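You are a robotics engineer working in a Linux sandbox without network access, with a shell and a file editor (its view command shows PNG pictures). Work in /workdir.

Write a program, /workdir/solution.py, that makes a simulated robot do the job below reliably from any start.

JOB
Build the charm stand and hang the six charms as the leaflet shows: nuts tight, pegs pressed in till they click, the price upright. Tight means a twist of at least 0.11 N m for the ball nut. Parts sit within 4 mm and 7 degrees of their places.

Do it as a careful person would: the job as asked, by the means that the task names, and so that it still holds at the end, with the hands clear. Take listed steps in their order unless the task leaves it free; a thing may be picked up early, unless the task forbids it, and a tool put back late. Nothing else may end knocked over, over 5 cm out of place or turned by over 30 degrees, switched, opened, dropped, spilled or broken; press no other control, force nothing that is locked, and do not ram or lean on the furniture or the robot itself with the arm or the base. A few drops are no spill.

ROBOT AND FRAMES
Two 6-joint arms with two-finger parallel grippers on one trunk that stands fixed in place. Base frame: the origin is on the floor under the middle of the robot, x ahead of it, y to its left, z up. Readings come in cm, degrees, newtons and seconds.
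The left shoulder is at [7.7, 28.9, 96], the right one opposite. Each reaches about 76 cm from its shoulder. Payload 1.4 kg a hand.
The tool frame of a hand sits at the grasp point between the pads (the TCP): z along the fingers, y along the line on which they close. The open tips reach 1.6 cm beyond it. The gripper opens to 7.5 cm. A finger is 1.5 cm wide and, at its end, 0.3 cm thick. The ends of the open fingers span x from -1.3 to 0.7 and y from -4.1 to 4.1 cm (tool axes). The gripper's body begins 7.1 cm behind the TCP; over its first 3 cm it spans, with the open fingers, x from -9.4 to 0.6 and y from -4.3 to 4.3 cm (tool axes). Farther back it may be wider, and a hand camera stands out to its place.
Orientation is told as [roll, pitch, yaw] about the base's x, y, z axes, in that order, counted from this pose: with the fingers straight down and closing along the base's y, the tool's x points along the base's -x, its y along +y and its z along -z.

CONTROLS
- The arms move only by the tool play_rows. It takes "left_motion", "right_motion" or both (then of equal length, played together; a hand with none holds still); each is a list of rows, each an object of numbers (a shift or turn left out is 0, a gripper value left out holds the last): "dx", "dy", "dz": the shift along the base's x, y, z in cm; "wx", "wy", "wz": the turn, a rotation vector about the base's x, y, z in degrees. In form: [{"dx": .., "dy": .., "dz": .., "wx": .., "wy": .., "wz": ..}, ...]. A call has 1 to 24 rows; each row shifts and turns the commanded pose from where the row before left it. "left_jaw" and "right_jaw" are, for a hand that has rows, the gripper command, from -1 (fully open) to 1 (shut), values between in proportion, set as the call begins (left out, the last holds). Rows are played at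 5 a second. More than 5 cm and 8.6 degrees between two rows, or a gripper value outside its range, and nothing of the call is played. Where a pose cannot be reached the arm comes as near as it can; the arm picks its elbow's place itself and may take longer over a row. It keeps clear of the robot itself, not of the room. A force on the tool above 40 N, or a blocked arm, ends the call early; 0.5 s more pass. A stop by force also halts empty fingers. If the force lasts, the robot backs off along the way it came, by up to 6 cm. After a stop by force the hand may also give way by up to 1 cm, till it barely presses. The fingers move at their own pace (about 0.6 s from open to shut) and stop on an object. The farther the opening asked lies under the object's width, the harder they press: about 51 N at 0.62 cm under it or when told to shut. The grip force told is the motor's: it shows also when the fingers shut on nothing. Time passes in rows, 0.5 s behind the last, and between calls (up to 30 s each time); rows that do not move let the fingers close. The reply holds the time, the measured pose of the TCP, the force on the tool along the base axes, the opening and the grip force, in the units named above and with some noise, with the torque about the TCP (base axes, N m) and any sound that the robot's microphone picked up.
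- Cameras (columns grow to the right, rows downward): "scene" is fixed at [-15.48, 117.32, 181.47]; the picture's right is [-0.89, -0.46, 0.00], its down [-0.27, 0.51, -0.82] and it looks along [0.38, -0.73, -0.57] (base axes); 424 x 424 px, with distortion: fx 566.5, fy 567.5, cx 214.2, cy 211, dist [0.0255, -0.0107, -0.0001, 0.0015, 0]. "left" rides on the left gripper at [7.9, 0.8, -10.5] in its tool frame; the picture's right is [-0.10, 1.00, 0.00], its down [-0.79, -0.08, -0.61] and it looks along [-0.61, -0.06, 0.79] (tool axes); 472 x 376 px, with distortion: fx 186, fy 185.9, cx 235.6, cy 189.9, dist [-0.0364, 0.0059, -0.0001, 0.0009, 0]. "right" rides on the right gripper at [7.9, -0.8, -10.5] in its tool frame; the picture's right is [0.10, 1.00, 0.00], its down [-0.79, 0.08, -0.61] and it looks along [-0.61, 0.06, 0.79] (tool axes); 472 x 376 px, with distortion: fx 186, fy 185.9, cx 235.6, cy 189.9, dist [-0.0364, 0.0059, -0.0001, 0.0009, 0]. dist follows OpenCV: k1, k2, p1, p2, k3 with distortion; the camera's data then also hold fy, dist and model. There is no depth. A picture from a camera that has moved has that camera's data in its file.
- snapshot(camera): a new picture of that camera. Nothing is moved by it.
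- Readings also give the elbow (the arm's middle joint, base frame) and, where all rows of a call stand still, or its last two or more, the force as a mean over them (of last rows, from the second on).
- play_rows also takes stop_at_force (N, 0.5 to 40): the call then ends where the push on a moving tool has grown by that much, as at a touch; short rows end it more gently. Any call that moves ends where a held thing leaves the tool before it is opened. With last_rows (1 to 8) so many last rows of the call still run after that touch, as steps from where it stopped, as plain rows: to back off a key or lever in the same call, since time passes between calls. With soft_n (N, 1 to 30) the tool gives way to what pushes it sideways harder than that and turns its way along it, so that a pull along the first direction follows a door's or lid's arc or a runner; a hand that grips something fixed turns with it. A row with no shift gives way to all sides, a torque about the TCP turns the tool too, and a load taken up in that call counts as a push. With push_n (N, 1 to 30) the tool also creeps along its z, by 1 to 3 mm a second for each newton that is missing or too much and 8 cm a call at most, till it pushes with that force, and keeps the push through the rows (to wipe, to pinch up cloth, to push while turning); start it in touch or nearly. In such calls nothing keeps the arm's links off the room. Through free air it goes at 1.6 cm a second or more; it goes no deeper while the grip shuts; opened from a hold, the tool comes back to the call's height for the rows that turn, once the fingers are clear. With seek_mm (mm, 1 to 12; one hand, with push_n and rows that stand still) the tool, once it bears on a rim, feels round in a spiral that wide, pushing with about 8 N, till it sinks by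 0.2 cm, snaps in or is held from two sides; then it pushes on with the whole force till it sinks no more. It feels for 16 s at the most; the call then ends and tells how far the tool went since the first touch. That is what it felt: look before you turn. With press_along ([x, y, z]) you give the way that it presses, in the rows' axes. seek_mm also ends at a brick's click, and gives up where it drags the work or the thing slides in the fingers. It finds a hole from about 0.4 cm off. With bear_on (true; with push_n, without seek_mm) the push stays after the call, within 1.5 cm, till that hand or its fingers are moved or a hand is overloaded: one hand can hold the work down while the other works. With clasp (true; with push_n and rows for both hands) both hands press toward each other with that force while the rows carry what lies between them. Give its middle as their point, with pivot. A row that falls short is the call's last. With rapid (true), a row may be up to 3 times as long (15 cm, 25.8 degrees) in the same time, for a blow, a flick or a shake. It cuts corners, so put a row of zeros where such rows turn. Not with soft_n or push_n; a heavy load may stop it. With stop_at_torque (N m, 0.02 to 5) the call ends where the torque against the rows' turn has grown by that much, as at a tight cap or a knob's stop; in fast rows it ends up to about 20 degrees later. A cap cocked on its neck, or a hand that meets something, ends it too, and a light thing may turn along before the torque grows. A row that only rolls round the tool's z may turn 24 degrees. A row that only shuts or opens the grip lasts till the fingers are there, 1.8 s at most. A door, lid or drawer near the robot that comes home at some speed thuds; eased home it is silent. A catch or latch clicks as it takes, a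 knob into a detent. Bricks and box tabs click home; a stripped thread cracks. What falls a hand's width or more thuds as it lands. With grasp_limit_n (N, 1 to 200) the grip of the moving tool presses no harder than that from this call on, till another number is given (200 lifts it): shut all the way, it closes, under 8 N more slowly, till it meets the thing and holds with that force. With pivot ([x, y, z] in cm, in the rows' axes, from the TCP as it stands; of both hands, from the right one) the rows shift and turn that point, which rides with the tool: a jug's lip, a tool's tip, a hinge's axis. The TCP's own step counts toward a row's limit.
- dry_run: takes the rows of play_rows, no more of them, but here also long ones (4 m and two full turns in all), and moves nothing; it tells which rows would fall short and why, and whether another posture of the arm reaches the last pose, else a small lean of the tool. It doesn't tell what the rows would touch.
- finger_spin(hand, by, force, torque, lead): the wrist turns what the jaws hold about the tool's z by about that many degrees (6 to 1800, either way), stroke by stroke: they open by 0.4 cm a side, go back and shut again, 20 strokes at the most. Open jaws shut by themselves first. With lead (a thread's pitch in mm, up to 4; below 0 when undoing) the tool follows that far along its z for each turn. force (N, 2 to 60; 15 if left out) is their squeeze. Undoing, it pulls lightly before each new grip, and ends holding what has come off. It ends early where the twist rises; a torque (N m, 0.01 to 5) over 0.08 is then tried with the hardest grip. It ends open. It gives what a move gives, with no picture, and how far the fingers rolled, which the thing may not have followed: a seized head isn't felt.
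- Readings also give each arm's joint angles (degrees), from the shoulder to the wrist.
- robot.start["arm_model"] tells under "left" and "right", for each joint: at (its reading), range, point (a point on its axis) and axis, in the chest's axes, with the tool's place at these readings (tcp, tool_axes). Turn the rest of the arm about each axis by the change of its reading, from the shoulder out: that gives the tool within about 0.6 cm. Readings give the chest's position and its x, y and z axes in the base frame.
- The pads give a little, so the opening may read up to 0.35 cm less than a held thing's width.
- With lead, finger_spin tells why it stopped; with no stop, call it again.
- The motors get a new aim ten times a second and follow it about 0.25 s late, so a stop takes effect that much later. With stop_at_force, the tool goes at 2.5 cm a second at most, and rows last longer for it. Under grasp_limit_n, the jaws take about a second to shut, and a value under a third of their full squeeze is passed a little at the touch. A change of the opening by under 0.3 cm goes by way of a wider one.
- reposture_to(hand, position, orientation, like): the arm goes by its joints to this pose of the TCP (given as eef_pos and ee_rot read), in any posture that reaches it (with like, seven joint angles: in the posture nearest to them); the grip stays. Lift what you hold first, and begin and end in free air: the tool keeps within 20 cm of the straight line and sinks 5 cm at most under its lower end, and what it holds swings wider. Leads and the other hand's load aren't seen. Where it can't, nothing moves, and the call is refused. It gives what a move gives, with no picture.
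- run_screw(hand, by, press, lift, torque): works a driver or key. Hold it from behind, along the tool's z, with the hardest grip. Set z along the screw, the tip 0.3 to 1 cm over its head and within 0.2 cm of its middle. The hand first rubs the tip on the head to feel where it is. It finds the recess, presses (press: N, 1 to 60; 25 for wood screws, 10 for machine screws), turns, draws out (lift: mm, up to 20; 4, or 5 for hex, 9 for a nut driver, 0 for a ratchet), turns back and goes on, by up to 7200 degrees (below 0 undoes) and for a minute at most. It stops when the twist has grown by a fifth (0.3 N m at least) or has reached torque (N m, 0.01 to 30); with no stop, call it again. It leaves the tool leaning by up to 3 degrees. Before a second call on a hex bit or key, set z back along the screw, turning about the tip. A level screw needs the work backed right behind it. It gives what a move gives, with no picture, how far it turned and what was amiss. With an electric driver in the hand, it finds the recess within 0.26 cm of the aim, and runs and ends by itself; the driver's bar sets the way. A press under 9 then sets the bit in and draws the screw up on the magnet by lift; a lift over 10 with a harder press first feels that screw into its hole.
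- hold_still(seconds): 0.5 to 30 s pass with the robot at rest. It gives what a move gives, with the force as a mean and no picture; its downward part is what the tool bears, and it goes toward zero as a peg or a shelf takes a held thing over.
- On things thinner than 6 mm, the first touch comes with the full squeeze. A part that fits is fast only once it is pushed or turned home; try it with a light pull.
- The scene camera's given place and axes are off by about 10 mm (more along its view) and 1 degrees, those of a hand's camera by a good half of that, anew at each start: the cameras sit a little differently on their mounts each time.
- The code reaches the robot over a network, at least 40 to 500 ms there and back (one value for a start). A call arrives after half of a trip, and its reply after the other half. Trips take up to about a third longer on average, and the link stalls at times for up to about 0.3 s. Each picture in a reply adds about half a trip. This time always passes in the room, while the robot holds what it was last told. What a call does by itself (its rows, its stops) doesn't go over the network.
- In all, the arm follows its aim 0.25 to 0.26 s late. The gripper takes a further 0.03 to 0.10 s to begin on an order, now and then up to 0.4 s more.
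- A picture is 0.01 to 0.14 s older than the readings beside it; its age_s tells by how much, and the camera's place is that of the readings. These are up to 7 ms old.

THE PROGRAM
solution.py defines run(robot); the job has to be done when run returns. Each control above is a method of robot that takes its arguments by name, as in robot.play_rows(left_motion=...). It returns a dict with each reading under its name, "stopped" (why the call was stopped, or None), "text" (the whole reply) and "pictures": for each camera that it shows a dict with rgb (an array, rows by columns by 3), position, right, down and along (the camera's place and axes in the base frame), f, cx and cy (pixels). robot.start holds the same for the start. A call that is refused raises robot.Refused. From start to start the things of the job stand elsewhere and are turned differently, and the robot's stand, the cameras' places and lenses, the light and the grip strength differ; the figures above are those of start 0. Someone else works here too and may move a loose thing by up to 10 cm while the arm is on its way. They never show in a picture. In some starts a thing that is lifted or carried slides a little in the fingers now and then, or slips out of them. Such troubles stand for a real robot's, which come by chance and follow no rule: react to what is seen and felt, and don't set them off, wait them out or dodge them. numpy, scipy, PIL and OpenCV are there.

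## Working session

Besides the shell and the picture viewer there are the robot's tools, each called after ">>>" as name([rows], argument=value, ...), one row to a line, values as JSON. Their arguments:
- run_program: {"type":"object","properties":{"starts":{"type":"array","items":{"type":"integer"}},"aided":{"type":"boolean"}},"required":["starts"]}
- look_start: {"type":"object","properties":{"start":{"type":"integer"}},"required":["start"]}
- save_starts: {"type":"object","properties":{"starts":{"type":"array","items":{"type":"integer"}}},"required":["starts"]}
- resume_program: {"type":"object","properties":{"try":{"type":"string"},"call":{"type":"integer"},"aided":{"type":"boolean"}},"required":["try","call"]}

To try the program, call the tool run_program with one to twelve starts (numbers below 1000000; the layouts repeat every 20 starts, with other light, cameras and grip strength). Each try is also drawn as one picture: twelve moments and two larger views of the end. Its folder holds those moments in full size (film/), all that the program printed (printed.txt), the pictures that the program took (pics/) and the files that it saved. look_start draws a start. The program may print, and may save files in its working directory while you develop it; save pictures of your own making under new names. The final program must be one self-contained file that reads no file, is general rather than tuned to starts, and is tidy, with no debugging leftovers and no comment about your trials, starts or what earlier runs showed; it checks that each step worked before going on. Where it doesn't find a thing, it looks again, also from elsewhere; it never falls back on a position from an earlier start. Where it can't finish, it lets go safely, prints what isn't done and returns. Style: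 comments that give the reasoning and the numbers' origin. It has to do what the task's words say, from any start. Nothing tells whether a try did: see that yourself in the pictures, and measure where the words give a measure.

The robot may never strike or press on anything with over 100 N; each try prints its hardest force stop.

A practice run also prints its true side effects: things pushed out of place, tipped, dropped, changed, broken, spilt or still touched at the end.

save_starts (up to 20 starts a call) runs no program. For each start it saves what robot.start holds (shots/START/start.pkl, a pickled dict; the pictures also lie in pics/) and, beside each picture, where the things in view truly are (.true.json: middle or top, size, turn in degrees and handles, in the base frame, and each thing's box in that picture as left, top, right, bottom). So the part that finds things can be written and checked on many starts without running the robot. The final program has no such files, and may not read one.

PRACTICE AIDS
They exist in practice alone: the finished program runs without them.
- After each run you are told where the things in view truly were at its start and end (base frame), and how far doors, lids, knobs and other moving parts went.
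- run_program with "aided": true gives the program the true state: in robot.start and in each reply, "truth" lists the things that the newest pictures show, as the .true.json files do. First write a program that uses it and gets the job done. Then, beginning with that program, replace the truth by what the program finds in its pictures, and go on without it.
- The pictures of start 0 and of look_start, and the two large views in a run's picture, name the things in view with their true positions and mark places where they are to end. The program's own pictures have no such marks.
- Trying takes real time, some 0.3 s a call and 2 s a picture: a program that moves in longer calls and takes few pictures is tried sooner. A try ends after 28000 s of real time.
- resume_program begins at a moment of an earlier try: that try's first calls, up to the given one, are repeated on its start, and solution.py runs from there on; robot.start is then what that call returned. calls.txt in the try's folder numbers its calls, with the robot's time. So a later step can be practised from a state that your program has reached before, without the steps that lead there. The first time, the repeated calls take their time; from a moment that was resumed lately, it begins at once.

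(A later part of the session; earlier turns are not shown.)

```bash
cd /workdir && cat src/50_arms.py src/55_routes.py src/60_grips.py
```

```text
# ---------------------------------------------------------------- moving the arms
# The joints are springs with friction. So all rows are worked out as joint angles: each
# joint is told to go past its aim by as much as it will trail, and a force is asked for by
# winding up each joint by its share.

STIFFNESS = np.array([80.0, 80, 80, 10, 10, 10])  # N m per radian, from the sag under known loads
OPEN = 7.5


class Failed(Exception):
    """A step can't go on as it was planned."""


def trailing(hand, q):
    """How far the joints stay behind their command; friction grows with the weight that they carry."""
    elbow, wrist, cross = np.linalg.norm((chain(hand, q)[1][2:5] - arm_base(hand))[:, :2], axis=1) - 2
    return np.array([0.4, 0.35 + 0.011 * elbow + 0.02 * wrist, 1.0, 0.65 + 0.054 * abs(cross - wrist), 0.65, 0.6])


def windup(hand, q, force, at, torque=(0, 0, 0)):
    """The joint angles that make the tool press with a force (N) at a point, and twist (N m)."""
    _, points, axes = chain(hand, q)
    return np.degrees((np.cross(axes, at - points) @ force / 100 + axes @ torque) / STIFFNESS)


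def tool_reading(reply, hand):
    R = Rotation.from_euler("xyz", reply[hand + "_ee_rot"], degrees=True).as_matrix()
    return pose(reply[hand + "_eef_pos"], R @ DOWN)


def camera_reading(picture):
    axes = np.column_stack([picture["right"], picture["down"], picture["along"]])
    return pose(picture["position"], Rotation.from_matrix(axes).as_matrix())


class Arms(Kit):
    """The robot, with the estimate kept up to date by every reply."""

    def __init__(self, robot):
        start = robot.start
        self.mounts = {hand: inv(tool_reading(start, hand)) @ camera_reading(start["pictures"][hand]) for hand in HANDS}
        super().__init__(self.mounts)
        self.robot = robot
        self.q, self.width, self.command = {}, {}, {}
        self.opening = dict.fromkeys(HANDS, OPEN)
        self.lag = {hand: np.zeros((2, 6)) for hand in HANDS}  # what trailing() misses, going down and going up
        self.sounds = ""
        self.take(start)
        for hand in HANDS:
            self.resync(hand)

    def take(self, reply):
        for hand in HANDS:
            self.q[hand] = posture(hand, tool_reading(reply, hand))
            self.width[hand] = reply[hand + "_gripper_width"]
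            self.read(hand, self.q[hand], self.width[hand])
        self.sounds += "".join(line for line in reply["text"].splitlines() if "click" in line or "thud" in line)

    def resync(self, hand):
        """Rows are steps from a command that isn't told, so this sets it to where the arm is."""
        self.command[hand] = self.q[hand]
        T = chain(hand, self.q[hand])[0]
        angles = Rotation.from_matrix(T[:3, :3] @ DOWN).as_euler("xyz", degrees=True)
        try:
            self.take(self.robot.reposture_to(hand=hand, position=T[:3, 3].tolist(), orientation=angles.tolist()))
        except self.robot.Refused:
            pass

    def play(self, commands, still=2, openings=None, **options):
        """Plays a list of commanded postures for each hand, one to a row, and then rows that stand still."""
        rows = {hand: [] for hand in commands}
        for hand, path in commands.items():
            for q in path:
                A, B = chain(hand, self.command[hand])[0], chain(hand, q)[0]
                step = np.concatenate([B[:3, 3] - A[:3, 3], rotvec(B[:3, :3] @ A[:3, :3].T)])
                parts = int(max(norm(step[:3]) / 4.9, norm(step[3:]) / 8.5)) + 1  # the most that a row may take
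                rows[hand] += [dict(zip(("dx", "dy", "dz", "wx", "wy", "wz"), (step / parts).tolist()))] * parts
                self.command[hand] = q
        count = max(map(len, rows.values())) + still
        for hand in rows:
            rows[hand] += [{"dx": 0.0}] * (count - len(rows[hand]))
        for hand, opening in (openings or {}).items():
            self.opening[hand] = opening
            options[hand + "_jaw"] = float(np.clip(1 - 2 * opening / OPEN, -1, 1))
        for first in range(0, count, 24):
            reply = self.robot.play_rows(**{hand + "_motion": rows[hand][first:first + 24] for hand in rows}, **options)
            self.take(reply)
            if reply["stopped"]:
                for hand in rows:
                    self.resync(hand)
                raise Failed(reply["stopped"])

    def jaws(self, hand, opening, **options):
        self.play({hand: []}, 2, {hand: min(opening, OPEN)}, **options)

    def ease(self, *hands):
        """Takes the windup out of the joints, so that nothing jumps when the fingers let go."""
        self.play({hand: [self.q[hand] + self.lag[hand].mean(0)] for hand in hands}, 0)

    def push(self, forces, rows=4, still=2):
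        """Presses with each hand's (force, point), from where the arms stand."""
        commands = {}
        for hand, (force, at) in forces.items():
            q = self.q[hand]
            extra = windup(hand, q + self.joints[hand].offset, force, at)
            extra += np.clip(extra, -1, 1) * trailing(hand, q) + self.lag[hand].mean(0)
            commands[hand] = [self.command[hand] + (q + extra - self.command[hand]) * (i + 1) / rows for i in range(rows)]
        self.play(commands, still)

    def aim_at(self, hand, T):
        """The readings at which the tool is truly at T, or at each of many poses."""
        return posture(hand, T @ inv(self.tools[hand].local)) - self.joints[hand].offset

    def bearing(self, hand, q):
        """The windup that carries the hand's load."""
        total = np.zeros(6)
        for thing in self.things.values():
            if thing.under(self.tools[hand]):
                middle = apply(chain(hand, q)[0] @ inv(self.tools[hand].pose) @ thing.pose, thing.shape.solids[0][1])
                total += windup(hand, q, WEIGHT.get(kind_of(thing.name), 0) * Z, middle)
        return total

    def lead(self, hand, way, pace):
        """Commands that take the arm through the postures of way, at up to pace cm a row."""
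        way = np.array([self.q[hand], *way])
        lengths = []
        for a, b in zip(way, way[1:]):
            moves = np.array([jacobian(hand, q) @ (b - a) for q in (a, (a + b) / 2, b)])
            lengths.append(max(np.linalg.norm(moves[:, :3], axis=1).max(), np.linalg.norm(moves[:, 3:], axis=1).max() / 1.6))
        along = np.concatenate([[0], np.cumsum(lengths)])
        # The first and the last row are half as long, or the wrist would swing.
        n = math.ceil(along[-1] / pace) + 1
        stops = np.clip((np.arange(n) + 0.5) / (n - 1 or 0.5), 0, 1) * along[-1]
        path = np.column_stack([np.interp(stops, along, column) for column in way.T])
        commands, turn, side = [], way[0].copy(), np.zeros(6)
        for q in path:
            moving = np.abs(q - turn) > 0.12
            side[moving], turn[moving] = np.sign(q - turn)[moving], q[moving]
            lag = np.select([side < 0, side > 0], self.lag[hand], self.lag[hand].mean(0))
            commands.append(q + side * trailing(hand, q) + lag + self.bearing(hand, q))
        return commands, side

    def glide(self, ways, pace=3.2, free=True, still=2, **options):
        """Moves each hand along its list of postures. In free air, what it then misses by is learnt."""
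        before = dict(self.q)
        leads = {hand: self.lead(hand, way, pace) for hand, way in ways.items()}
        self.play({hand: commands for hand, (commands, _) in leads.items()}, still, **options)
        for hand, (_, side) in leads.items():
            miss = np.clip(ways[hand][-1] - self.q[hand], -0.8, 0.8)
            trace(self, hand, ways[hand][-1], len(leads[hand][0]))  #D
            if free and still:
                self.lag[hand] += 0.12 * miss * (np.abs(self.q[hand] - before[hand]) > 1) * np.array([side < 0, side > 0])

    def straight(self, hand, poses):
        """Postures along the straight lines through the poses."""
        way, A = [], self.tools[hand].pose
        for B in poses:
            distance, angle = gap(A, B)
            n = max(1, math.ceil(distance / 2), math.ceil(angle / 6))
            way += [self.aim_at(hand, between(A, B, (i + 1) / n)) for i in range(n)]
            A = B
        if leeway(np.array(way)).min() < min(leeway(self.q[hand]), 0) - 1:
            raise Failed("out of reach")
        return way

    def move(self, hand, *poses, pace=1.2, **options):
        self.glide({hand: self.straight(hand, poses)}, pace, **options)

    def picture(self, hand):
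        data = self.robot.snapshot(camera=hand)["pictures"][hand]
        # The camera's place is a newer and finer reading than the last reply's.
        self.q[hand] = posture(hand, camera_reading(data) @ inv(self.mounts[hand]))
        self.read(hand, self.q[hand], self.width[hand])
        pic = Picture(data, hand)
        self.balance(pic)
        return pic
# ---------------------------------------------------------------- keeping clear


class Obstacles:
    """Bodies, as (shape, pose) pairs, that stand still while others move among them."""

    def __init__(self, bodies):
        self.points = np.vstack([apply(T, shape.skin) for shape, T in bodies])
        planes = [solid[0] @ inv(T) for shape, T in bodies for solid in shape.solids]
        self.firsts = np.cumsum([0] + [len(p) for p in planes[:-1]])
        self.planes = np.vstack(planes)

    def room(self, bodies, enough=1.0):
        """The least distance to other bodies, up to enough."""
        corners = np.vstack([apply(T, shape.corners) for shape, T in bodies])
        outside = self.planes[:, :3] @ corners.T + self.planes[:, 3:]
        least = min(enough, np.maximum.reduceat(outside, self.firsts).min())
        if least <= 0:
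            return least
        points = self.points[((self.points > corners.min(0) - least) & (self.points < corners.max(0) + least)).all(1)]
        for shape, T in bodies if len(points) else ():
            local = apply(inv(T), points)
            for planes, middle, radius, _ in shape.solids:
                near = local[np.einsum("ij,ij->i", local - middle, local - middle) < (radius + least) ** 2]
                if len(near):
                    least = min(least, (planes[:, :3] @ near.T + planes[:, 3:]).max(0).min())
        return least


def bare_box(lo, hi):
    """A solid so large that only its faces matter."""
    return Shape().solid(cuboid(lo, hi), spacing=500)


class Routes(Arms):
    """Moves that keep clear of the things, of the room and of the other arm."""

    def __init__(self, robot):
        super().__init__(robot)
        self.forearm = Shape().solid(cuboid((-3, -3.2, -3.5), (FORE, 3.2, 5)), spacing=2.5)
        self.wrist = Shape().solid(cuboid((-3.3, -3.3, -10), (9, 3.3, 3.3)), spacing=2.0)
        self.fixed = [(bare_box((20, -150, 0), (150, 150, TABLE)), np.eye(4))]

    def gripper(self, hand, T, width):
        fingers = [(finger.shape, T @ pose(s * width / 2 * Y)) for s, finger in zip((1, -1), self.fingers[hand])]
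        return [(self.tools[hand].shape, T)] + fingers

    def arm(self, hand, q, width):
        """The bodies from the forearm to the fingers at the readings q."""
        T, points, axes = chain(hand, q + self.joints[hand].offset)
        along, up = unit(points[3] - points[2]), unit(points[3] - points[4])
        return [(self.forearm, pose(points[2], np.column_stack([along, axes[2], np.cross(along, axes[2])]))),
                (self.wrist, pose(points[3], np.column_stack([np.cross(axes[2], up), axes[2], up]))),
                *self.gripper(hand, T @ self.tools[hand].local, width)]

    def load(self, hand):
        return [thing for thing in self.things.values() if thing.under(self.tools[hand])]

    def obstacles(self, hands, but=()):
        """Everything but these hands, what they carry and the things but."""
        moving = [self.tools[hand] for hand in hands] + list(but)
        bodies = [(thing.shape, thing.pose) for thing in self.things.values() if not any(map(thing.under, moving))]
        for hand in set(HANDS) - set(hands):
            bodies += self.arm(hand, self.q[hand], self.width[hand])
        return Obstacles(self.fixed + bodies)

    def route(self, hand, goal, width):
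        """The shortest free way to a posture, over a few places above and behind its two ends."""
        obstacles = self.obstacles([hand])
        load = [(thing.shape, inv(self.tools[hand].pose) @ thing.pose) for thing in self.load(hand)]

        def room(q, enough):
            bodies = self.arm(hand, q, width)
            return obstacles.room(bodies + [(shape, bodies[2][1] @ T) for shape, T in load], enough)

        def length(a, b):
            """About how far the fastest part of the hand goes."""
            move = jacobian(hand, (a + b) / 2) @ (b - a)
            return norm(move[:3]) + 0.25 * norm(move[3:]) + 0.1 * norm(b - a) + 1e-3

        def free(a, b):
            # The arm strays by up to a cm on the way. Next to the ends, less than that has to do.
            total, done = length(a, b), 0.0
            first, last = room(a, 2.0), room(b, 2.0)
            while done < total:
                spare = room(a + (b - a) * done / total, 6.0) - min(1.7, first - 0.25 + 0.1 * done, last - 0.25 + 0.1 * (total - done))
                if spare < 0:
                    return False
                done += max(spare, 1.0)
            return True

        nodes = [self.q[hand], goal]
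        if free(*nodes):
            return [goal]
        for q in nodes[:2] + [(nodes[0] + goal) / 2]:
            T = self.arm(hand, q, width)[2][1]
            home = unit((arm_base(hand) - T[:3, 3]) * [1, 1, 0])
            for shift in [back + up * Z for back in (0 * Z, -5 * T[:3, 2], 9 * home, 18 * home) for up in (0, 4, 9, 17)][1:]:
                nodes.append(self.aim_at(hand, shifted(T, shift)))
        nodes += list(self.random.uniform([-10, -20, 70, 0, 60, -90], [40, 30, 120, 70, 120, 90], (12, 6)))
        nodes = nodes[:2] + [q for q in nodes[2:] if leeway(q) > 0 and room(q, 2.0) > 0.5]
        costs = np.zeros((len(nodes), len(nodes)))
        for i, j in itertools.combinations(range(len(nodes)), 2):
            costs[i, j] = costs[j, i] = length(nodes[i], nodes[j]) + 3
        checked = set()
        for _ in range(400):
            towards = dijkstra(costs, indices=1, return_predecessors=True)[1]
            if towards[0] < 0:
                break
            way = [0]
            while way[-1] != 1:
                way.append(towards[way[-1]])
            for i, j in zip(way, way[1:]):
                if (i, j) not in checked and not free(nodes[i], nodes[j]):
                    costs[i, j] = costs[j, i] = 0
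                    break
                checked.add((i, j))
            else:
                return [nodes[i] for i in way[1:]]
        raise Failed("no free way")

    def travel(self, hand, T, opening=None):
        goal = self.aim_at(hand, T)
        if leeway(goal) < 0:
            raise Failed("out of reach")
        way = self.route(hand, goal, max(self.width[hand], opening or 0))
        self.glide({hand: way}, openings={hand: opening} if opening else None)
# ---------------------------------------------------------------- choosing grips
# The stand is near the end of the arms' reach, so a grip that lifts a part often can't fit
# it. All grips are tried at both ends, and where none does for both, the part changes hands.

Grip = namedtuple("Grip", "pose width cost")               # the tool's pose in the part's frame
Hold = namedtuple("Hold", "cost hand grip turn approach")  # a grip on the part, turned in itself
GAP = 2.0    # the fingers come and go this much wider than the part
APPROACH = 4.0


def grips_at(point, axis, width, cost=0.0, depths=(0.0,)):
    """All grips that close along an axis, with the point that far beyond the middle of the pads."""
    for y, z, depth in itertools.product((axis, -axis), circle(axis, 36)[0], depths):
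        R = np.column_stack([np.cross(y, z), y, z])
        yield Grip(pose(point - R @ [-0.35 + 0.45 * depth, 0, depth], R), width, cost + 0.5 * depth)


def spins(axis, count):
    return np.array([pose(R=rot(axis * 360 * i / count)) for i in range(count)])


# Where each kind of part may be held: point, closing axis, width, cost and depths.
GRIP_PLACES = {
    "post": [((0, 0, z), Y, 1.8, cost, (0.0, 0.8)) for z, cost in ((4, 0), (5.5, 0), (7.5, 0.2), (11.7, 0.6))],
    "rail": [((0, y, 1.6), X, 1.8, abs(y) / 8, (0.6,)) for y in (0, 3.5, -3.5)]
    + [((0, y, 1.2), Z, RAIL_HEIGHT, abs(y) / 4) for y in (0, 2, -2)],
    "nut": [((0, 0, 1.3), Y, 2.6, 0, (1.1,))],
    "price": [((0, 0, 3.6), Y, 6.0, 0.5, (0.3,)), ((0, 0, 3.8), X, 0.5, 0, (0.6,))]
    + [((0, y, 3.4), X, 0.5, 0.5, (0.6,)) for y in (2, -2)],
    "header": [((0, y, 3.3), X, 1.0, abs(y) / 5, (0.4,)) for y in (0, 4.6, -4.6)]
    + [((0, y, HEADER_HEIGHT / 2), Z, HEADER_HEIGHT, abs(y) / 5, (0.6,)) for y in (0, 2, -2)],
    "peg": [((-1.3, 0, 0), Y, 0.88, 0, (0.9,)), ((-4.3, 0, 0), Y, 1.4, 1, (0.9,))],
    "charm": [((0, 0, 0), Y, 2 * RING, 0, (0.6,)), ((0, 0, -3.5), X, 0.8, 1, (0.6,))],
}
# The turns that leave a part looking the same.
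SYMMETRY = {"post": spins(Z, 4), "rail": spins(Z, 1), "nut": spins(Z, 24), "price": spins(Z, 1),
            "header": spins(Z, 1), "peg": spins(X, 24), "charm": spins(Z, 2)}


class Grips(Routes):
    """Finds the grips that reach, and the chain of them from where a part is to where it goes."""

    def __init__(self, robot):
        super().__init__(robot)
        self.known_grips = {}

    def grips(self, name):
        """The grips in which nothing but the pads touches the part."""
        shape = self[name].shape
        if shape not in self.known_grips:
            part = Obstacles([(shape, np.eye(4))])
            self.known_grips[shape] = [
                grip for place in GRIP_PLACES[kind_of(name)] for grip in grips_at(*place)
                if part.room(self.gripper("left", grip.pose, grip.width + 0.5)) > 0.12
                and part.room(self.gripper("left", grip.pose, 0)[:1]) > 0.7]
        return self.known_grips[shape]

    def holds(self, name, place, out, grips=None, hands=HANDS, dislike=None):
        """The ways to hold a part at a place and all along the shift out, the cheapest first."""
        grips = grips or self.grips(name)
        turns = SYMMETRY[kind_of(name)]
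        others = self.obstacles(HANDS, [self[name]])
        part = Obstacles([(self[name].shape, place)])
        poses = (place @ turns)[None] @ np.array([grip.pose for grip in grips])[:, None]
        corners = np.vstack([apply(T, shape.corners) for shape, T in self.gripper("left", np.eye(4), 3)])
        above = (poses[..., 2, :3] @ corners.T).min(-1) + poses[..., 2, 3] > TABLE
        found = []
        for hand in hands:
            spare = np.minimum(leeway(self.aim_at(hand, poses)), leeway(self.aim_at(hand, pose(out) @ poses)))
            costs = np.maximum(1 - spare / 25, 0) ** 2 * 3 + (dislike(hand, poses) if dislike else 0)
            costs[(spare < 5) | ~above] = np.inf
            for grip, row, cost in zip(grips, poses, costs):
                for i in np.argsort(cost)[:min(np.isfinite(cost).sum(), 4)]:
                    room, approach = self.way_in(hand, row[i], grip.width, out, others, part)
                    if room > 0.2:
                        found.append(Hold(cost[i] + grip.cost + 4 * (1 - room) ** 2, hand, grip, turns[i], approach))
                        break
        return sorted(found, key=lambda hold: hold.cost)

    def way_in(self, hand, T, width, out, others, part):
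        """The room that the open hand has at T, and the best shift by which to come and go."""
        opening = min(width + GAP, OPEN)
        room = others.room(self.arm(hand, self.aim_at(hand, T), opening))
        if room > 0.2:
            room = min(room, others.room(self.gripper(hand, shifted(T, out), width)))
        if room > 0.2:
            for approach in (-T[:3, 2], unit(unit(out) - T[:3, 2]), unit(out)):
                approach = APPROACH * unit(approach - (approach @ T[:3, 1]) * T[:3, 1])
                steps = [self.gripper(hand, shifted(T, share * approach), opening) for share in (0.4, 1)]
                if norm(approach) > 1 and leeway(self.aim_at(hand, shifted(T, approach))) > 3 and all(
                        others.room(step) > room - 0.1 and part.room(step) > 0.4 for step in steps):
                    return room, approach
        return 0, None

    def meeting(self, name, giver, given, taken):
        """Where in the air the other hand can take the part over with the grip taken, or None."""
        taker = OTHER[giver]

        def there_and_back(hand, grip):
            return [self.gripper(hand, grip.pose @ pose(-back * Z), min(grip.width + GAP, OPEN)) for back in (0, 1.5, APPROACH)]

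        for hand, still, other in ((giver, given, taken), (taker, taken, given)):
            holding = Obstacles(self.gripper(hand, still.pose, still.width))
            part = Obstacles([(self[name].shape, np.eye(4))])
            if any(holding.room(step) < 0.6 or part.room(step) < 0.4 for step in there_and_back(OTHER[hand], other)):
                return None
        places = np.tile(np.eye(4), (2500, 1, 1))
        places[:, :3, :3] = Rotation.random(len(places), random_state=self.random).as_matrix()
        places[:, :3, 3] = self.random.uniform([34, -12, 86], [52, 12, 108], (len(places), 3))
        places = places @ pose(-given.pose[:3, 3])
        postures = [self.aim_at(hand, places @ grip.pose @ pose(-back * Z))
                    for back in (0, APPROACH) for hand, grip in ((giver, given), (taker, taken))]
        spare = np.min([leeway(q) for q in postures], 0)
        others = self.obstacles(HANDS, [self[name]])
        for i in np.argsort(-spare)[:min((spare > 8).sum(), 12)]:
            arms = self.arm(giver, postures[0][i], given.width), self.arm(taker, postures[1][i], OPEN)
            if others.room([*arms[0], *arms[1], (self[name].shape, places[i])], 3) > 2.5 and all(
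                    Obstacles(a[:2]).room(b, 3) > 2.5 for a, b in (arms, arms[::-1])):
                return places[i]
        return None

    def passes(self, name, starts, ends, most=3000):
        """The cheapest start, and a grip and place at which the other hand takes over for one of the ends."""
        pairs = sorted(((a, b) for a in starts for b in ends if a.hand != b.hand), key=lambda p: p[0].cost + p[1].cost)
        turns = SYMMETRY[kind_of(name)]
        for start, end in pairs[:most]:
            for turn in turns[::math.ceil(len(turns) / 4)]:
                taken = end.grip._replace(pose=turn @ end.grip.pose)
                place = self.meeting(name, start.hand, start.grip, taken)
                if place is not None:
                    return start, taken, place
        return None

    def chain_of(self, name, starts, ends):
        """The hold to begin with, and the first handover after it, if one is needed."""
        direct = [(a.cost + b.cost, a) for a in starts for b in ends if a.hand == b.hand and a.grip is b.grip]
        if direct:
            return min(direct, key=lambda pair: pair[0])[1], None, None
        found = self.passes(name, starts, ends)
        if found:
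            return found
        # There and back again, by way of any grip from which an end can be taken.
        for i in self.random.permutation(len(self.grips(name)))[:120]:
            for hand in {OTHER[end.hand] for end in ends[:6]}:
                middle = [Hold(0, hand, self.grips(name)[i], None, None)]
                found = self.passes(name, starts, middle, 4)
                if found and self.passes(name, middle, ends, 4):
                    return found
        raise Failed("no way to hold it")
```

```bash
cd /workdir && cat src/65_looking.py src/70_handling.py src/75_fitting.py; echo ------; cat solution.py dev/build.py dev/devlog.py dev/fake.py dev/t2.py dev/ov.py dev/mont.py
```

```text
# ---------------------------------------------------------------- looking round

# Where the hands look from, as TCP, heading and lean: first from over the table's near
# edge, then to the sides and down behind the racks.
VIEWS = [("left", (30, 22, 104), -10, 25), ("right", (30, -22, 104), 5, 25),
         ("right", (30, -36, 104), -35, 18), ("left", (37, 30, 102), 5, 14),
         ("right", (36, -14, 100), 5, 16), ("left", (52, 24, 103), -5, 30), ("left", (36, 8, 102), -35, 16),
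         ("right", (48, -28, 102), 0, 25), ("right", (24, -46, 102), -60, 8), ("left", (56, 34, 104), -15, 35)]


class Looking(Grips):
    """Finds the kit and keeps up with it."""

    def __init__(self, robot):
        super().__init__(robot)
        self.seated = set()

    def look(self, hand, wanted=()):
        """Takes a picture, searches it for the wanted things and corrects the estimate by it."""
        pic = self.picture(hand)
        if hand not in self.seated and self.width[hand] > 7 and self.seat(pic):
            self.seated.add(hand)
        loose = [self[name] for name in LOOSE if name in self.things]
        if loose and self.uncertainty(loose[0], self.eyes[hand])[3:].max() > 2:
            self.aim(pic, list(self.things.values()))
        for name in wanted:
            self.discover(pic, name)
        # Pictures from nearly the same place share their errors, so some doubt has to come back.
        for thing in self.things.values():
            self.cov[thing.rows, thing.rows] += self.surprise(thing) * 0.03 ** 2
        dump(self, pic)  #D
        self.fit(pic, list(self.things.values()))
        show(self, pic)  #D
        return pic

    def park(self, hand, view=None):
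        _, place, yaw, lean = view or VIEWS[HANDS.index(hand)]
        self.travel(hand, tool(place, yaw, lean))

    def survey(self):
        """Looks from one place after another until each loose thing has been found and seen again."""
        proof = dict.fromkeys(LOOSE, 0)
        self.glide({hand: [self.aim_at(hand, tool(*view))] for hand, *view in VIEWS[:2]})
        for i, view in enumerate(VIEWS * 2):
            if i > 1:
                self.park(view[0], view)
            pic = self.look(view[0], [name for name in LOOSE if name not in self.things])
            for name in [name for name in LOOSE if name in self.things and self[name].seen > 8]:
                proof[name] += 1 if self[name].agreement > 0.5 else -1 if self[name].agreement < 0.25 else 0
                if proof[name] < 1 and self[name].agreement < 0.25:
                    self.forget(name)
                    proof[name] = 0
            if "charm rack" in self.things:
                self.sort_charms(pic)
            if i > 2 and min(proof.values()) > 1:
                break
        log("survey", i, proof)  #D
        if "plinth" in self.things:
            # The leaflet leans back from 6 cm or more behind the plinth's middle.
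            self.fixed.append((bare_box((0, -17, 0), (3, 17, 25)), self["plinth"].pose @ pose(6.5 * X, rot(15 * Y))))
        missing = [name for name in LOOSE if name not in self.things]
        if missing:
            raise Failed("not found: " + ", ".join(missing))
# ---------------------------------------------------------------- taking and passing parts

LIFT = 3.5 * Z  # frees every part from its rack


class Handling(Looking):
    """Picks parts up and passes them from hand to hand."""

    def holder(self, name):
        return next((hand for hand in HANDS if self[name].parent is self.tools[hand]), None)

    def root(self, thing):
        return thing if thing.parent is None else self.root(thing.parent)

    def jostle(self, thing, by):
        """Allows for a thing's having been pushed, with all that it stands on."""
        if self.root(thing).name in LOOSE:
            self.doubt(self.root(thing), ON_TABLE * by)

    def settle(self, hand, T, within, tries=3, point=(0, 0, 0)):
        """Goes to T, and again while the tool's point comes to rest too far off."""
        for _ in range(tries):
            self.move(hand, T)
            if norm(apply(self.tools[hand].pose, point) - apply(T, point)) < within:
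                return

    def clasp(self, name, hand, grip):
        """Shuts the fingers on a part, which then rides on this hand."""
        self.jaws(hand, 0)
        log("  clasp", name, hand, self.width[hand], "of", grip.width)  #D
        if not grip.width - 0.5 < self.width[hand] < grip.width + 0.5 or self.width[hand] < 0.12:
            return False
        self.jostle(self[name], 0.2)
        # The pads have squared the part and brought it to their middle.
        G = inv(self[name].pose) @ self.tools[hand].pose
        axis = grip.pose[:3, 1]
        G = turned(G, np.degrees(np.cross(G[:3, 1], axis)), G[:3, 3])
        G = shifted(G, axis * (axis @ (grip.pose[:3, 3] - G[:3, 3])))
        self.put(name, self.tools[hand], inv(G), np.zeros(6))
        self.loosen(name, 1)
        return True

    def loosen(self, name, by):
        """Allows for a held part's having slid or swivelled between the pads."""
        thing = self[name]
        A = carry(inv(thing.local)) * IN_FINGERS * by
        self.cov[thing.rows, thing.rows] += A @ A.T

    def reach_in(self, name, hand, grip, approach):
        """Brings the open hand round a part, by way of a look from the shift approach."""
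        def target():
            return self[name].pose @ grip.pose

        self.travel(hand, shifted(target(), approach), grip.width + GAP)
        self.look(hand)
        self.move(hand, shifted(target(), 0.5 * approach))
        self.look(hand)
        self.settle(hand, target(), 0.3)
        log("  at grip", (inv(target()) @ self.tools[hand].pose)[:3, 3], rotvec(inv(target()) @ self.tools[hand].pose))  #D

    def pick(self, name, hold):
        hand, grip = hold.hand, hold.grip._replace(pose=hold.turn @ hold.grip.pose)
        self.reach_in(name, hand, grip, hold.approach)
        if not self.clasp(name, hand, grip):
            raise Failed("missed it")
        self.move(hand, shifted(self.tools[hand].pose, LIFT))
        self.look(hand)

    def hand_over(self, name, grip, place):
        giver = self.holder(name)
        taker = OTHER[giver]
        self.travel(giver, place @ inv(self[name].local))
        self.reach_in(name, taker, grip, -APPROACH * (place @ grip.pose)[:3, 2])
        if not self.clasp(name, taker, grip):
            raise Failed("missed it")
        self.jaws(giver, self.width[giver] + GAP)
        self.move(giver, self.tools[giver].pose @ pose(-APPROACH * Z))
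        self.look(taker)
        self.park(giver)
# ---------------------------------------------------------------- putting parts in

# Where a part goes: on which thing, its pose there, the way out, its leading point and how deep that goes in.
Seat = namedtuple("Seat", "base local out tip depth")


class Fitting(Handling):
    """Brings a part to its seat and feels it in."""

    def goal(self, seat):
        return self[seat.base].pose @ seat.local

    def outward(self, seat):
        return self[seat.base].pose[:3, :3] @ seat.out

    def offset(self, name, seat):
        """How far the part's leading point is from its place: along the way out, and across it."""
        off = apply(self[name].pose, seat.tip) - apply(self.goal(seat), seat.tip)
        along = off @ self.outward(seat)
        return along, off - along * self.outward(seat)

    def tool_for(self, name, seat, height, aside=0):
        return shifted(self.goal(seat), height * self.outward(seat) + aside) @ inv(self[name].local)

    def fetch(self, name, seat, lift=0.0):
        """Gets the part into a hand that can fit it, and returns that hold."""
        goal, out = shifted(self.goal(seat), lift * self.outward(seat)), (seat.depth + 1.5 - lift) * self.outward(seat)
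        ends = self.holds(name, goal, out)
        for _ in range(4):
            hand = self.holder(name)
            if hand:
                grip = Grip(inv(self[name].local), self.width[hand], 0)
                fitting = self.holds(name, goal, out, [grip], [hand])
                if fitting:
                    self.relabel(name, inv(fitting[0].turn))
                    return fitting[0]
                starts = [Hold(0, hand, grip, np.eye(4), None)]
            else:
                starts = self.holds(name, self[name].pose, LIFT)
            start, taken, place = self.chain_of(name, starts, ends)
            log("PLAN", name, start.hand, start.grip.pose[:3, 3], start.grip.pose[:3, 2], taken and taken.pose[:3, 3])  #D
            if not hand:
                self.pick(name, start)
            else:
                self.hand_over(name, taken, place)
        raise Failed("no grip for its place")

    def relabel(self, name, turn):
        """Counts a symmetric part as turned in itself."""
        thing, A = self[name], carry(inv(turn))
        thing.local = thing.local @ turn
        self.cov[thing.rows] = A @ self.cov[thing.rows]
        self.cov[:, thing.rows] = self.cov[:, thing.rows] @ A.T

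    def hover(self, name, seat, height, aside=0, within=0.15):
        """Holds the part before its seat, and looks and corrects until it is in line."""
        hand = self.holder(name)
        for _ in range(4):
            self.move(hand, self.tool_for(name, seat, height, aside))
            self.look(hand)
            along, across = self.offset(name, seat)
            log("  hover", along - seat.depth, across, self.uncertainty(self[name], self[seat.base], seat.tip), truth(name.split()[0])[:2])  #D
            if norm(across - aside) < within and along > seat.depth + 0.1:
                return

    def enter(self, name, seat, inside):
        """Pecks at the opening, a little elsewhere each time, until the part goes in that far."""
        hand, out = self.holder(name), self.outward(seat)
        self.travel(hand, self.tool_for(name, seat, seat.depth + 2.0))
        self.look(hand)
        for attempt in range(14):
            aside = 0.14 * math.sqrt(attempt) * circle(out, 13)[0][attempt * 5 % 13]
            self.hover(name, seat, seat.depth + 0.5, aside, 0.15 if attempt == 0 else 0.4)
            self.move(hand, self.tool_for(name, seat, seat.depth - inside - 0.3, aside), pace=0.5, free=False)
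            self.jostle(self[seat.base], 0.1)
            self.loosen(name, 0.3)
            self.look(hand)
            along, across = self.offset(name, seat)
            log("PECK", attempt, aside, "in", seat.depth - along, across, truth(name.split()[0])[:2])  #D
            if along < seat.depth - 0.55 * inside and norm(across) < 0.6:
                return
        raise Failed("it doesn't go in")

    def press_home(self, name, seat, force):
        hand = self.holder(name)
        self.move(hand, self.tool_for(name, seat, 0, self.offset(name, seat)[1]), pace=0.5, free=False)
        self.push({hand: (-force * self.outward(seat), apply(self[name].pose, seat.tip))})
        log("  pressed", *self.offset(name, seat), truth(name.split()[0])[:2])  #D
        self.ease(hand)

    def let_go(self, name, seat, hold):
        hand = hold.hand
        self.jaws(hand, self.width[hand] + GAP)
        self.jostle(self[seat.base], 0.15)
        self.put(name, self[seat.base], seat.local, [0.05, 0.05, 0.1, 0.7, 0.7, 0.7])
        self.move(hand, shifted(self.tools[hand].pose, hold.approach))
        self.look(hand)
------
import sys; sys.path.insert(0,'/workdir/dev')
from built import *
@guarded
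def run(robot):
    K=begin(robot,Fitting); K.survey(); save(K,'survey')
    for n,s in(('post 0',1),('post 1',-1)):
        seat=Seat('plinth',pose([POST_X,s*POST_Y,1.8]),Z,-TENON*Z,TENON)
        hold=K.fetch(n,seat); K.enter(n,seat,1.0); K.press_home(n,seat,4); K.let_go(n,seat,hold); log(truth('post'),truth('plinth')); K.park(hold.hand); save(K,n[-1])
    n='rail'; seat=Seat('plinth',pose([POST_X,0,14.3]),Z,0*Z,STUD)
    hold=K.fetch(n,seat); save(K,'rail'); K.enter(n,seat,1.2); K.press_home(n,seat,4); K.let_go(n,seat,hold); log(truth('post'),truth('rail')); K.park(hold.hand); save(K,'frame')
import glob,sys,re
src='\n\n'.join(open(f).read().strip('\n')+'\n' for f in sorted(glob.glob('/workdir/src/*.py')))
open('/workdir/dev/built.py','w').write('from devlog import *\n'+src)
if 'final' in sys.argv:
    open('/workdir/solution.py','w').write(''.join(l for l in src.splitlines(True) if not l.rstrip().endswith('#D')))
import os; os.environ['OPENBLAS_NUM_THREADS']='1'
import numpy as np
np.set_printoptions(precision=2,suppress=True,linewidth=200)
class L: f=None; clock=0.0; calls=0; truth=None; quiet=False
def log(*a):
    if L.quiet: return
    a=[round(x,2) if isinstance(x,(float,np.floating)) else x for x in a]
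    if L.f: print(f'[{L.calls}|{L.clock:.0f}]',*a,file=L.f,flush=True)
    else: print(*a)
import cv2,pickle,time
L.n=0
def show(K,pic,sc=2):
    if L.quiet: return
    L.n+=1
    log('LOOK',L.n,pic.hand,' '.join(f'{t.name.replace(" ","")}:{t.agreement:.2f}/{t.seen}' for t in K.things.values() if t.seen>5 and (t.agreement<0.6 or t.under(K.tools['left']) or t.under(K.tools['right']))))
    if not L.f: return
    im=cv2.resize((pic.rgb[:,:,::-1]*255).astype(np.uint8),None,fx=sc,fy=sc,interpolation=cv2.INTER_CUBIC)
    th=list(K.things.values())+K.fingers['left']+K.fingers['right']; m=K.marks(pic,th)
    if len(m):
        uv,n,*_=K.linearise(pic,th,m); o,w,v=pic.match(m,uv,n,np.ones(len(m)))
        for u,k,ww,vv in zip(uv,m[:,11],w,v): cv2.circle(im,tuple(np.int32((u+.5)*sc*16-8)),9,(0,255,0) if ww>.2 else (0,0,255) if vv and k==0 else (255,128,0),-1,cv2.LINE_AA,4)
    os.makedirs('o',exist_ok=True); cv2.imwrite(f'o/{L.n}.jpg',im[::-1,::-1],[cv2.IMWRITE_JPEG_QUALITY,88])
class Spy:
    """Counts and logs the robot's calls."""
    def __init__(s,robot): s.r=robot; s.start=robot.start; s.Refused=robot.Refused; s.last=robot.start; L.truth=robot.start.get('truth')
    def __getattr__(s,name):
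        def call(**k):
            try: r=getattr(s.r,name)(**k)
            except s.Refused as e: log('REFUSED',name,str(e)[:200]); raise
            L.calls+=1; L.clock=r.get('clock',L.clock); L.truth=r.get('truth') or L.truth
            if 'clock' in r: s.last=r
            extra=[l for l in r['text'].split('\n') if l and not l.startswith(('clock','left','right','chest'))]
            if extra and name!='snapshot': log('  !!',name,' | '.join(extra)[:400])
            return r
        return call
import copy,traceback,sys
def shapes_of(K): return {**K.shapes,'F0':K.fingers['left'][0].shape,'F1':K.fingers['left'][1].shape,'F2':K.fingers['right'][0].shape,'F3':K.fingers['right'][1].shape,'palm':K.tools['left'].shape,'fore':K.forearm,'wrist':K.wrist}
def write(K,extra,f):
    ids={id(v):k for k,v in shapes_of(K).items()}; C=copy.copy(K); C.robot=None; C.known_grips={}
    class P(pickle.Pickler):
        def persistent_id(s,o): return ids.get(id(o))
    P(open(f,'wb')).dump((C,extra))
def restore(f,fresh):
    S=shapes_of(fresh)
    class U(pickle.Unpickler):
        def persistent_load(s,k): return S[k]
    K,extra=U(open(f,'rb')).load(); K.__class__=type(fresh)
    for k,v in fresh.__dict__.items(): K.__dict__.setdefault(k,v)
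    K.shapes=fresh.shapes
    return K,extra
class Still:
    class Refused(Exception): pass
    def __init__(s,st=0): s.start=pickle.load(open(f'/workdir/shots/{st}/start.pkl','rb'))
    def reposture_to(s,**k): raise s.Refused()
def dump(K,pic):
    if L.f:
        os.makedirs('o',exist_ok=True); p=copy.copy(pic); p.maps={}; p.tint=None; p.rgb=(pic.rgb*255+.5).astype(np.uint8); write(K,(p,L.truth),f'o/{L.n+1}.pkl')
def save(K,tag): write(K,(L.calls,L.n),f'ck_{tag}.pkl'); log('CHECKPOINT',tag,'call',L.calls)
def begin(robot,cls,ck=None):
    L.f=open('log.txt','w'); L.t=open('trace.txt','w')
    if not ck: return cls(Spy(robot))
    K,(L.calls,L.n)=restore('/workdir/runs/'+ck+'.pkl',cls(Still())); K.robot=Spy(robot); return K
def trace(K,hand,aim,n):
    if L.f:
        import built; A=built.chain(hand,aim)[0]; B=built.chain(hand,K.q[hand])[0]
        print(f'[{L.calls}|{L.clock:.0f}]',hand,n,'aim',A[:3,3],'miss',B[:3,3]-A[:3,3],'dq',K.q[hand]-aim,'q',K.q[hand].round(),'w',K.width[hand],file=L.t,flush=True)
def truth(name): return [(*t['centre'],t['yaw'],t['tilt']) for t in L.truth or [] if name in t['name']]
def guarded(f):
    def run(robot):
        try: f(robot)
        except Exception: log('CRASH',traceback.format_exc()[-900:])
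    return run
"""An offline stand-in with true poses, for the planner."""
import sys; sys.path.insert(0,'/workdir/dev')
import subprocess; subprocess.run([sys.executable,'/workdir/dev/build.py'])
from built import *
import pickle,json,time
exec(open('/workdir/dev/off.py').read().split("np.set_printoptions(precision=2,suppress=True,linewidth=170)")[1])
class FakeRobot:
    class Refused(Exception): pass
    def __init__(s,st): s.start=pickle.load(open(f'/workdir/shots/{st}/start.pkl','rb'))
    def reposture_to(s,**k): raise s.Refused()
def world(cls,st):
    K=cls(FakeRobot(st)); t=tr(st); TP=truth_poses(t)
    for n,T in TP.items():
        K.put(n,None,T,np.zeros(6))
        for part,p in RACKS.get(n,{}).items(): K.put(part,K[n],pose(p),np.zeros(6))
    for n in CHARMS:
        c=[x for x in t if x['name']==n+' charm'][0]['centre']; p=apply(inv(K['charm rack'].pose),c); K.put(n,K['charm rack'],pose([p[0],p[1],RING_HEIGHT[n]]),np.zeros(6))
    return K
def describe(T):
    z=T[:3,2]; yaw=math.degrees(math.atan2(z[1],z[0])); lean=math.degrees(math.acos(-z[2])); r=rotvec(inv(tool([0,0,0],yaw,lean))@T)[2]
    return f'y{yaw:.0f} l{lean:.0f} r{r:.0f}'
from fake import *
for st in map(int,sys.argv[1:]):
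    K=world(Grips,st); P=K['plinth']; 
    if st==5: P.local=P.local@pose(R=rot([0,0,180]))
    if abs(heading(P.pose))>90: print('flip')
    ps=sorted(['post 0','post 1'],key=lambda n:-K[n].pose[1,3])
    jobs=[('post 0','plinth',(POST_X,POST_Y,1.8),3.5*Z),('post 1','plinth',(POST_X,-POST_Y,1.8),3.5*Z),('rail','plinth',(POST_X,0,14.3),4.5*Z),
      ('nut 0','rail',(0,POST_Y,2.4),2.5*Z),('nut 1','rail',(0,-POST_Y,2.4),2.5*Z),('price','plinth',(SLOT_X,0,.7),3*Z)]
    jobs+=[(f'peg {i}','rail',(-.9,peg_y(i),PEG_Z),-3*X) for i in range(6)]
    jobs+=[(n,'rail',(-2.7,peg_y(i),PEG_Z-.3),-5*X) for i,n in enumerate(CHARMS)]+[('header','rail',(0,0,2.4),3*Z)]
    for n,par,p,out in jobs:
        t=time.time(); goal=K[par].pose@pose(p); out=K[par].pose[:3,:3]@out
        if os.environ.get('ONLY') and not n.startswith(tuple(os.environ['ONLY'].split(','))): K.put(n,K[par],pose(p),np.zeros(6)); continue
        if n=='header': goal=goal@pose(.9*Z)
        A=K.holds(n,K[n].pose,3.5*Z); B=K.holds(n,goal,out)
        s=f'{st} {n:10s} picks L{sum(h.hand=="left" for h in A):3d} R{sum(h.hand=="right" for h in A):3d} places L{sum(h.hand=="left" for h in B):3d} R{sum(h.hand=="right" for h in B):3d} {time.time()-t:.1f}s '
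        try:
            a,taken,place=K.chain_of(n,A,B); s+=f'{a.hand} c{a.cost:.1f} w{a.grip.width} {describe(K[n].pose@a.turn@a.grip.pose)}'
            if taken is None: b=[b for b in B if b.hand==a.hand and b.grip is a.grip][0]; s+=f' -> c{b.cost:.1f} {describe(goal@b.turn@b.grip.pose)}'
            else: s+=f' at {a.grip.pose[:3,3].round(1)} HAND w{taken.width} {taken.pose[:3,3].round(1)} {describe(goal@taken.pose)} '+('DOUBLE' if not any(b.hand!=a.hand for b in B) else '')
        except Failed as e: s+='FAILED'
        print(s,f'{time.time()-t:.1f}s')
        K.put(n,K[par],pose(p),np.zeros(6))
"""ov.py run cols scale n[:x0,y0,x1,y1] ... -> v/a.png"""
import sys,cv2,numpy as np,glob
run,cols,sc=sys.argv[1],int(sys.argv[2]),float(sys.argv[3]); ims=[]; crop=None
for a in sys.argv[4:]:
    n,*c=a.split(':'); r=run
    if '/' in n: r,n=n.split('/')
    im=cv2.imread(f'/workdir/runs/{r}/o/{n}.jpg')
    if c: crop=list(map(int,c[0].split(','))) if c[0] else None
    if crop: im=im[crop[1]:crop[3],crop[0]:crop[2]]
    im=cv2.resize(im,None,fx=sc,fy=sc,interpolation=cv2.INTER_AREA if sc<1 else cv2.INTER_CUBIC); cv2.putText(im,n,(4,16),0,.55,(0,255,255),2); ims.append(im)
H=max(i.shape[0] for i in ims); W=max(i.shape[1] for i in ims); ims=[np.pad(i,((0,H-i.shape[0]),(0,W-i.shape[1]),(0,0))) for i in ims]
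ims+=[0*ims[0]]*(-len(ims)%cols); cv2.imwrite('/workdir/v/a.png',np.vstack([np.hstack(ims[i:i+cols]) for i in range(0,len(ims),cols)]))
#!/usr/bin/env python3
# usage: mont.py out scale cols files...   (hand pictures are turned upright)
import sys,os
from PIL import Image,ImageDraw
out,sc,cols=sys.argv[1],float(sys.argv[2]),int(sys.argv[3]); fs=sys.argv[4:]
ims=[]
for f in fs:
    crop=None
    if ':' in f: f,c=f.split(':'); crop=tuple(map(int,c.split(',')))
    im=Image.open(f).convert('RGB')
    if ('left' in f or 'right' in f): im=im.rotate(180)
    if crop: im=im.crop(crop)
    im=im.resize((int(im.width*sc),int(im.height*sc)),Image.LANCZOS); ImageDraw.Draw(im).text((3,3),os.path.basename(f),fill=(255,255,0)); ims.append(im)
w=max(i.width for i in ims);h=max(i.height for i in ims)
W=Image.new('RGB',(w*cols,h*((len(ims)+cols-1)//cols)))
for i,im in enumerate(ims): W.paste(im,((i%cols)*w,(i//cols)*h))
W.save(out)
```

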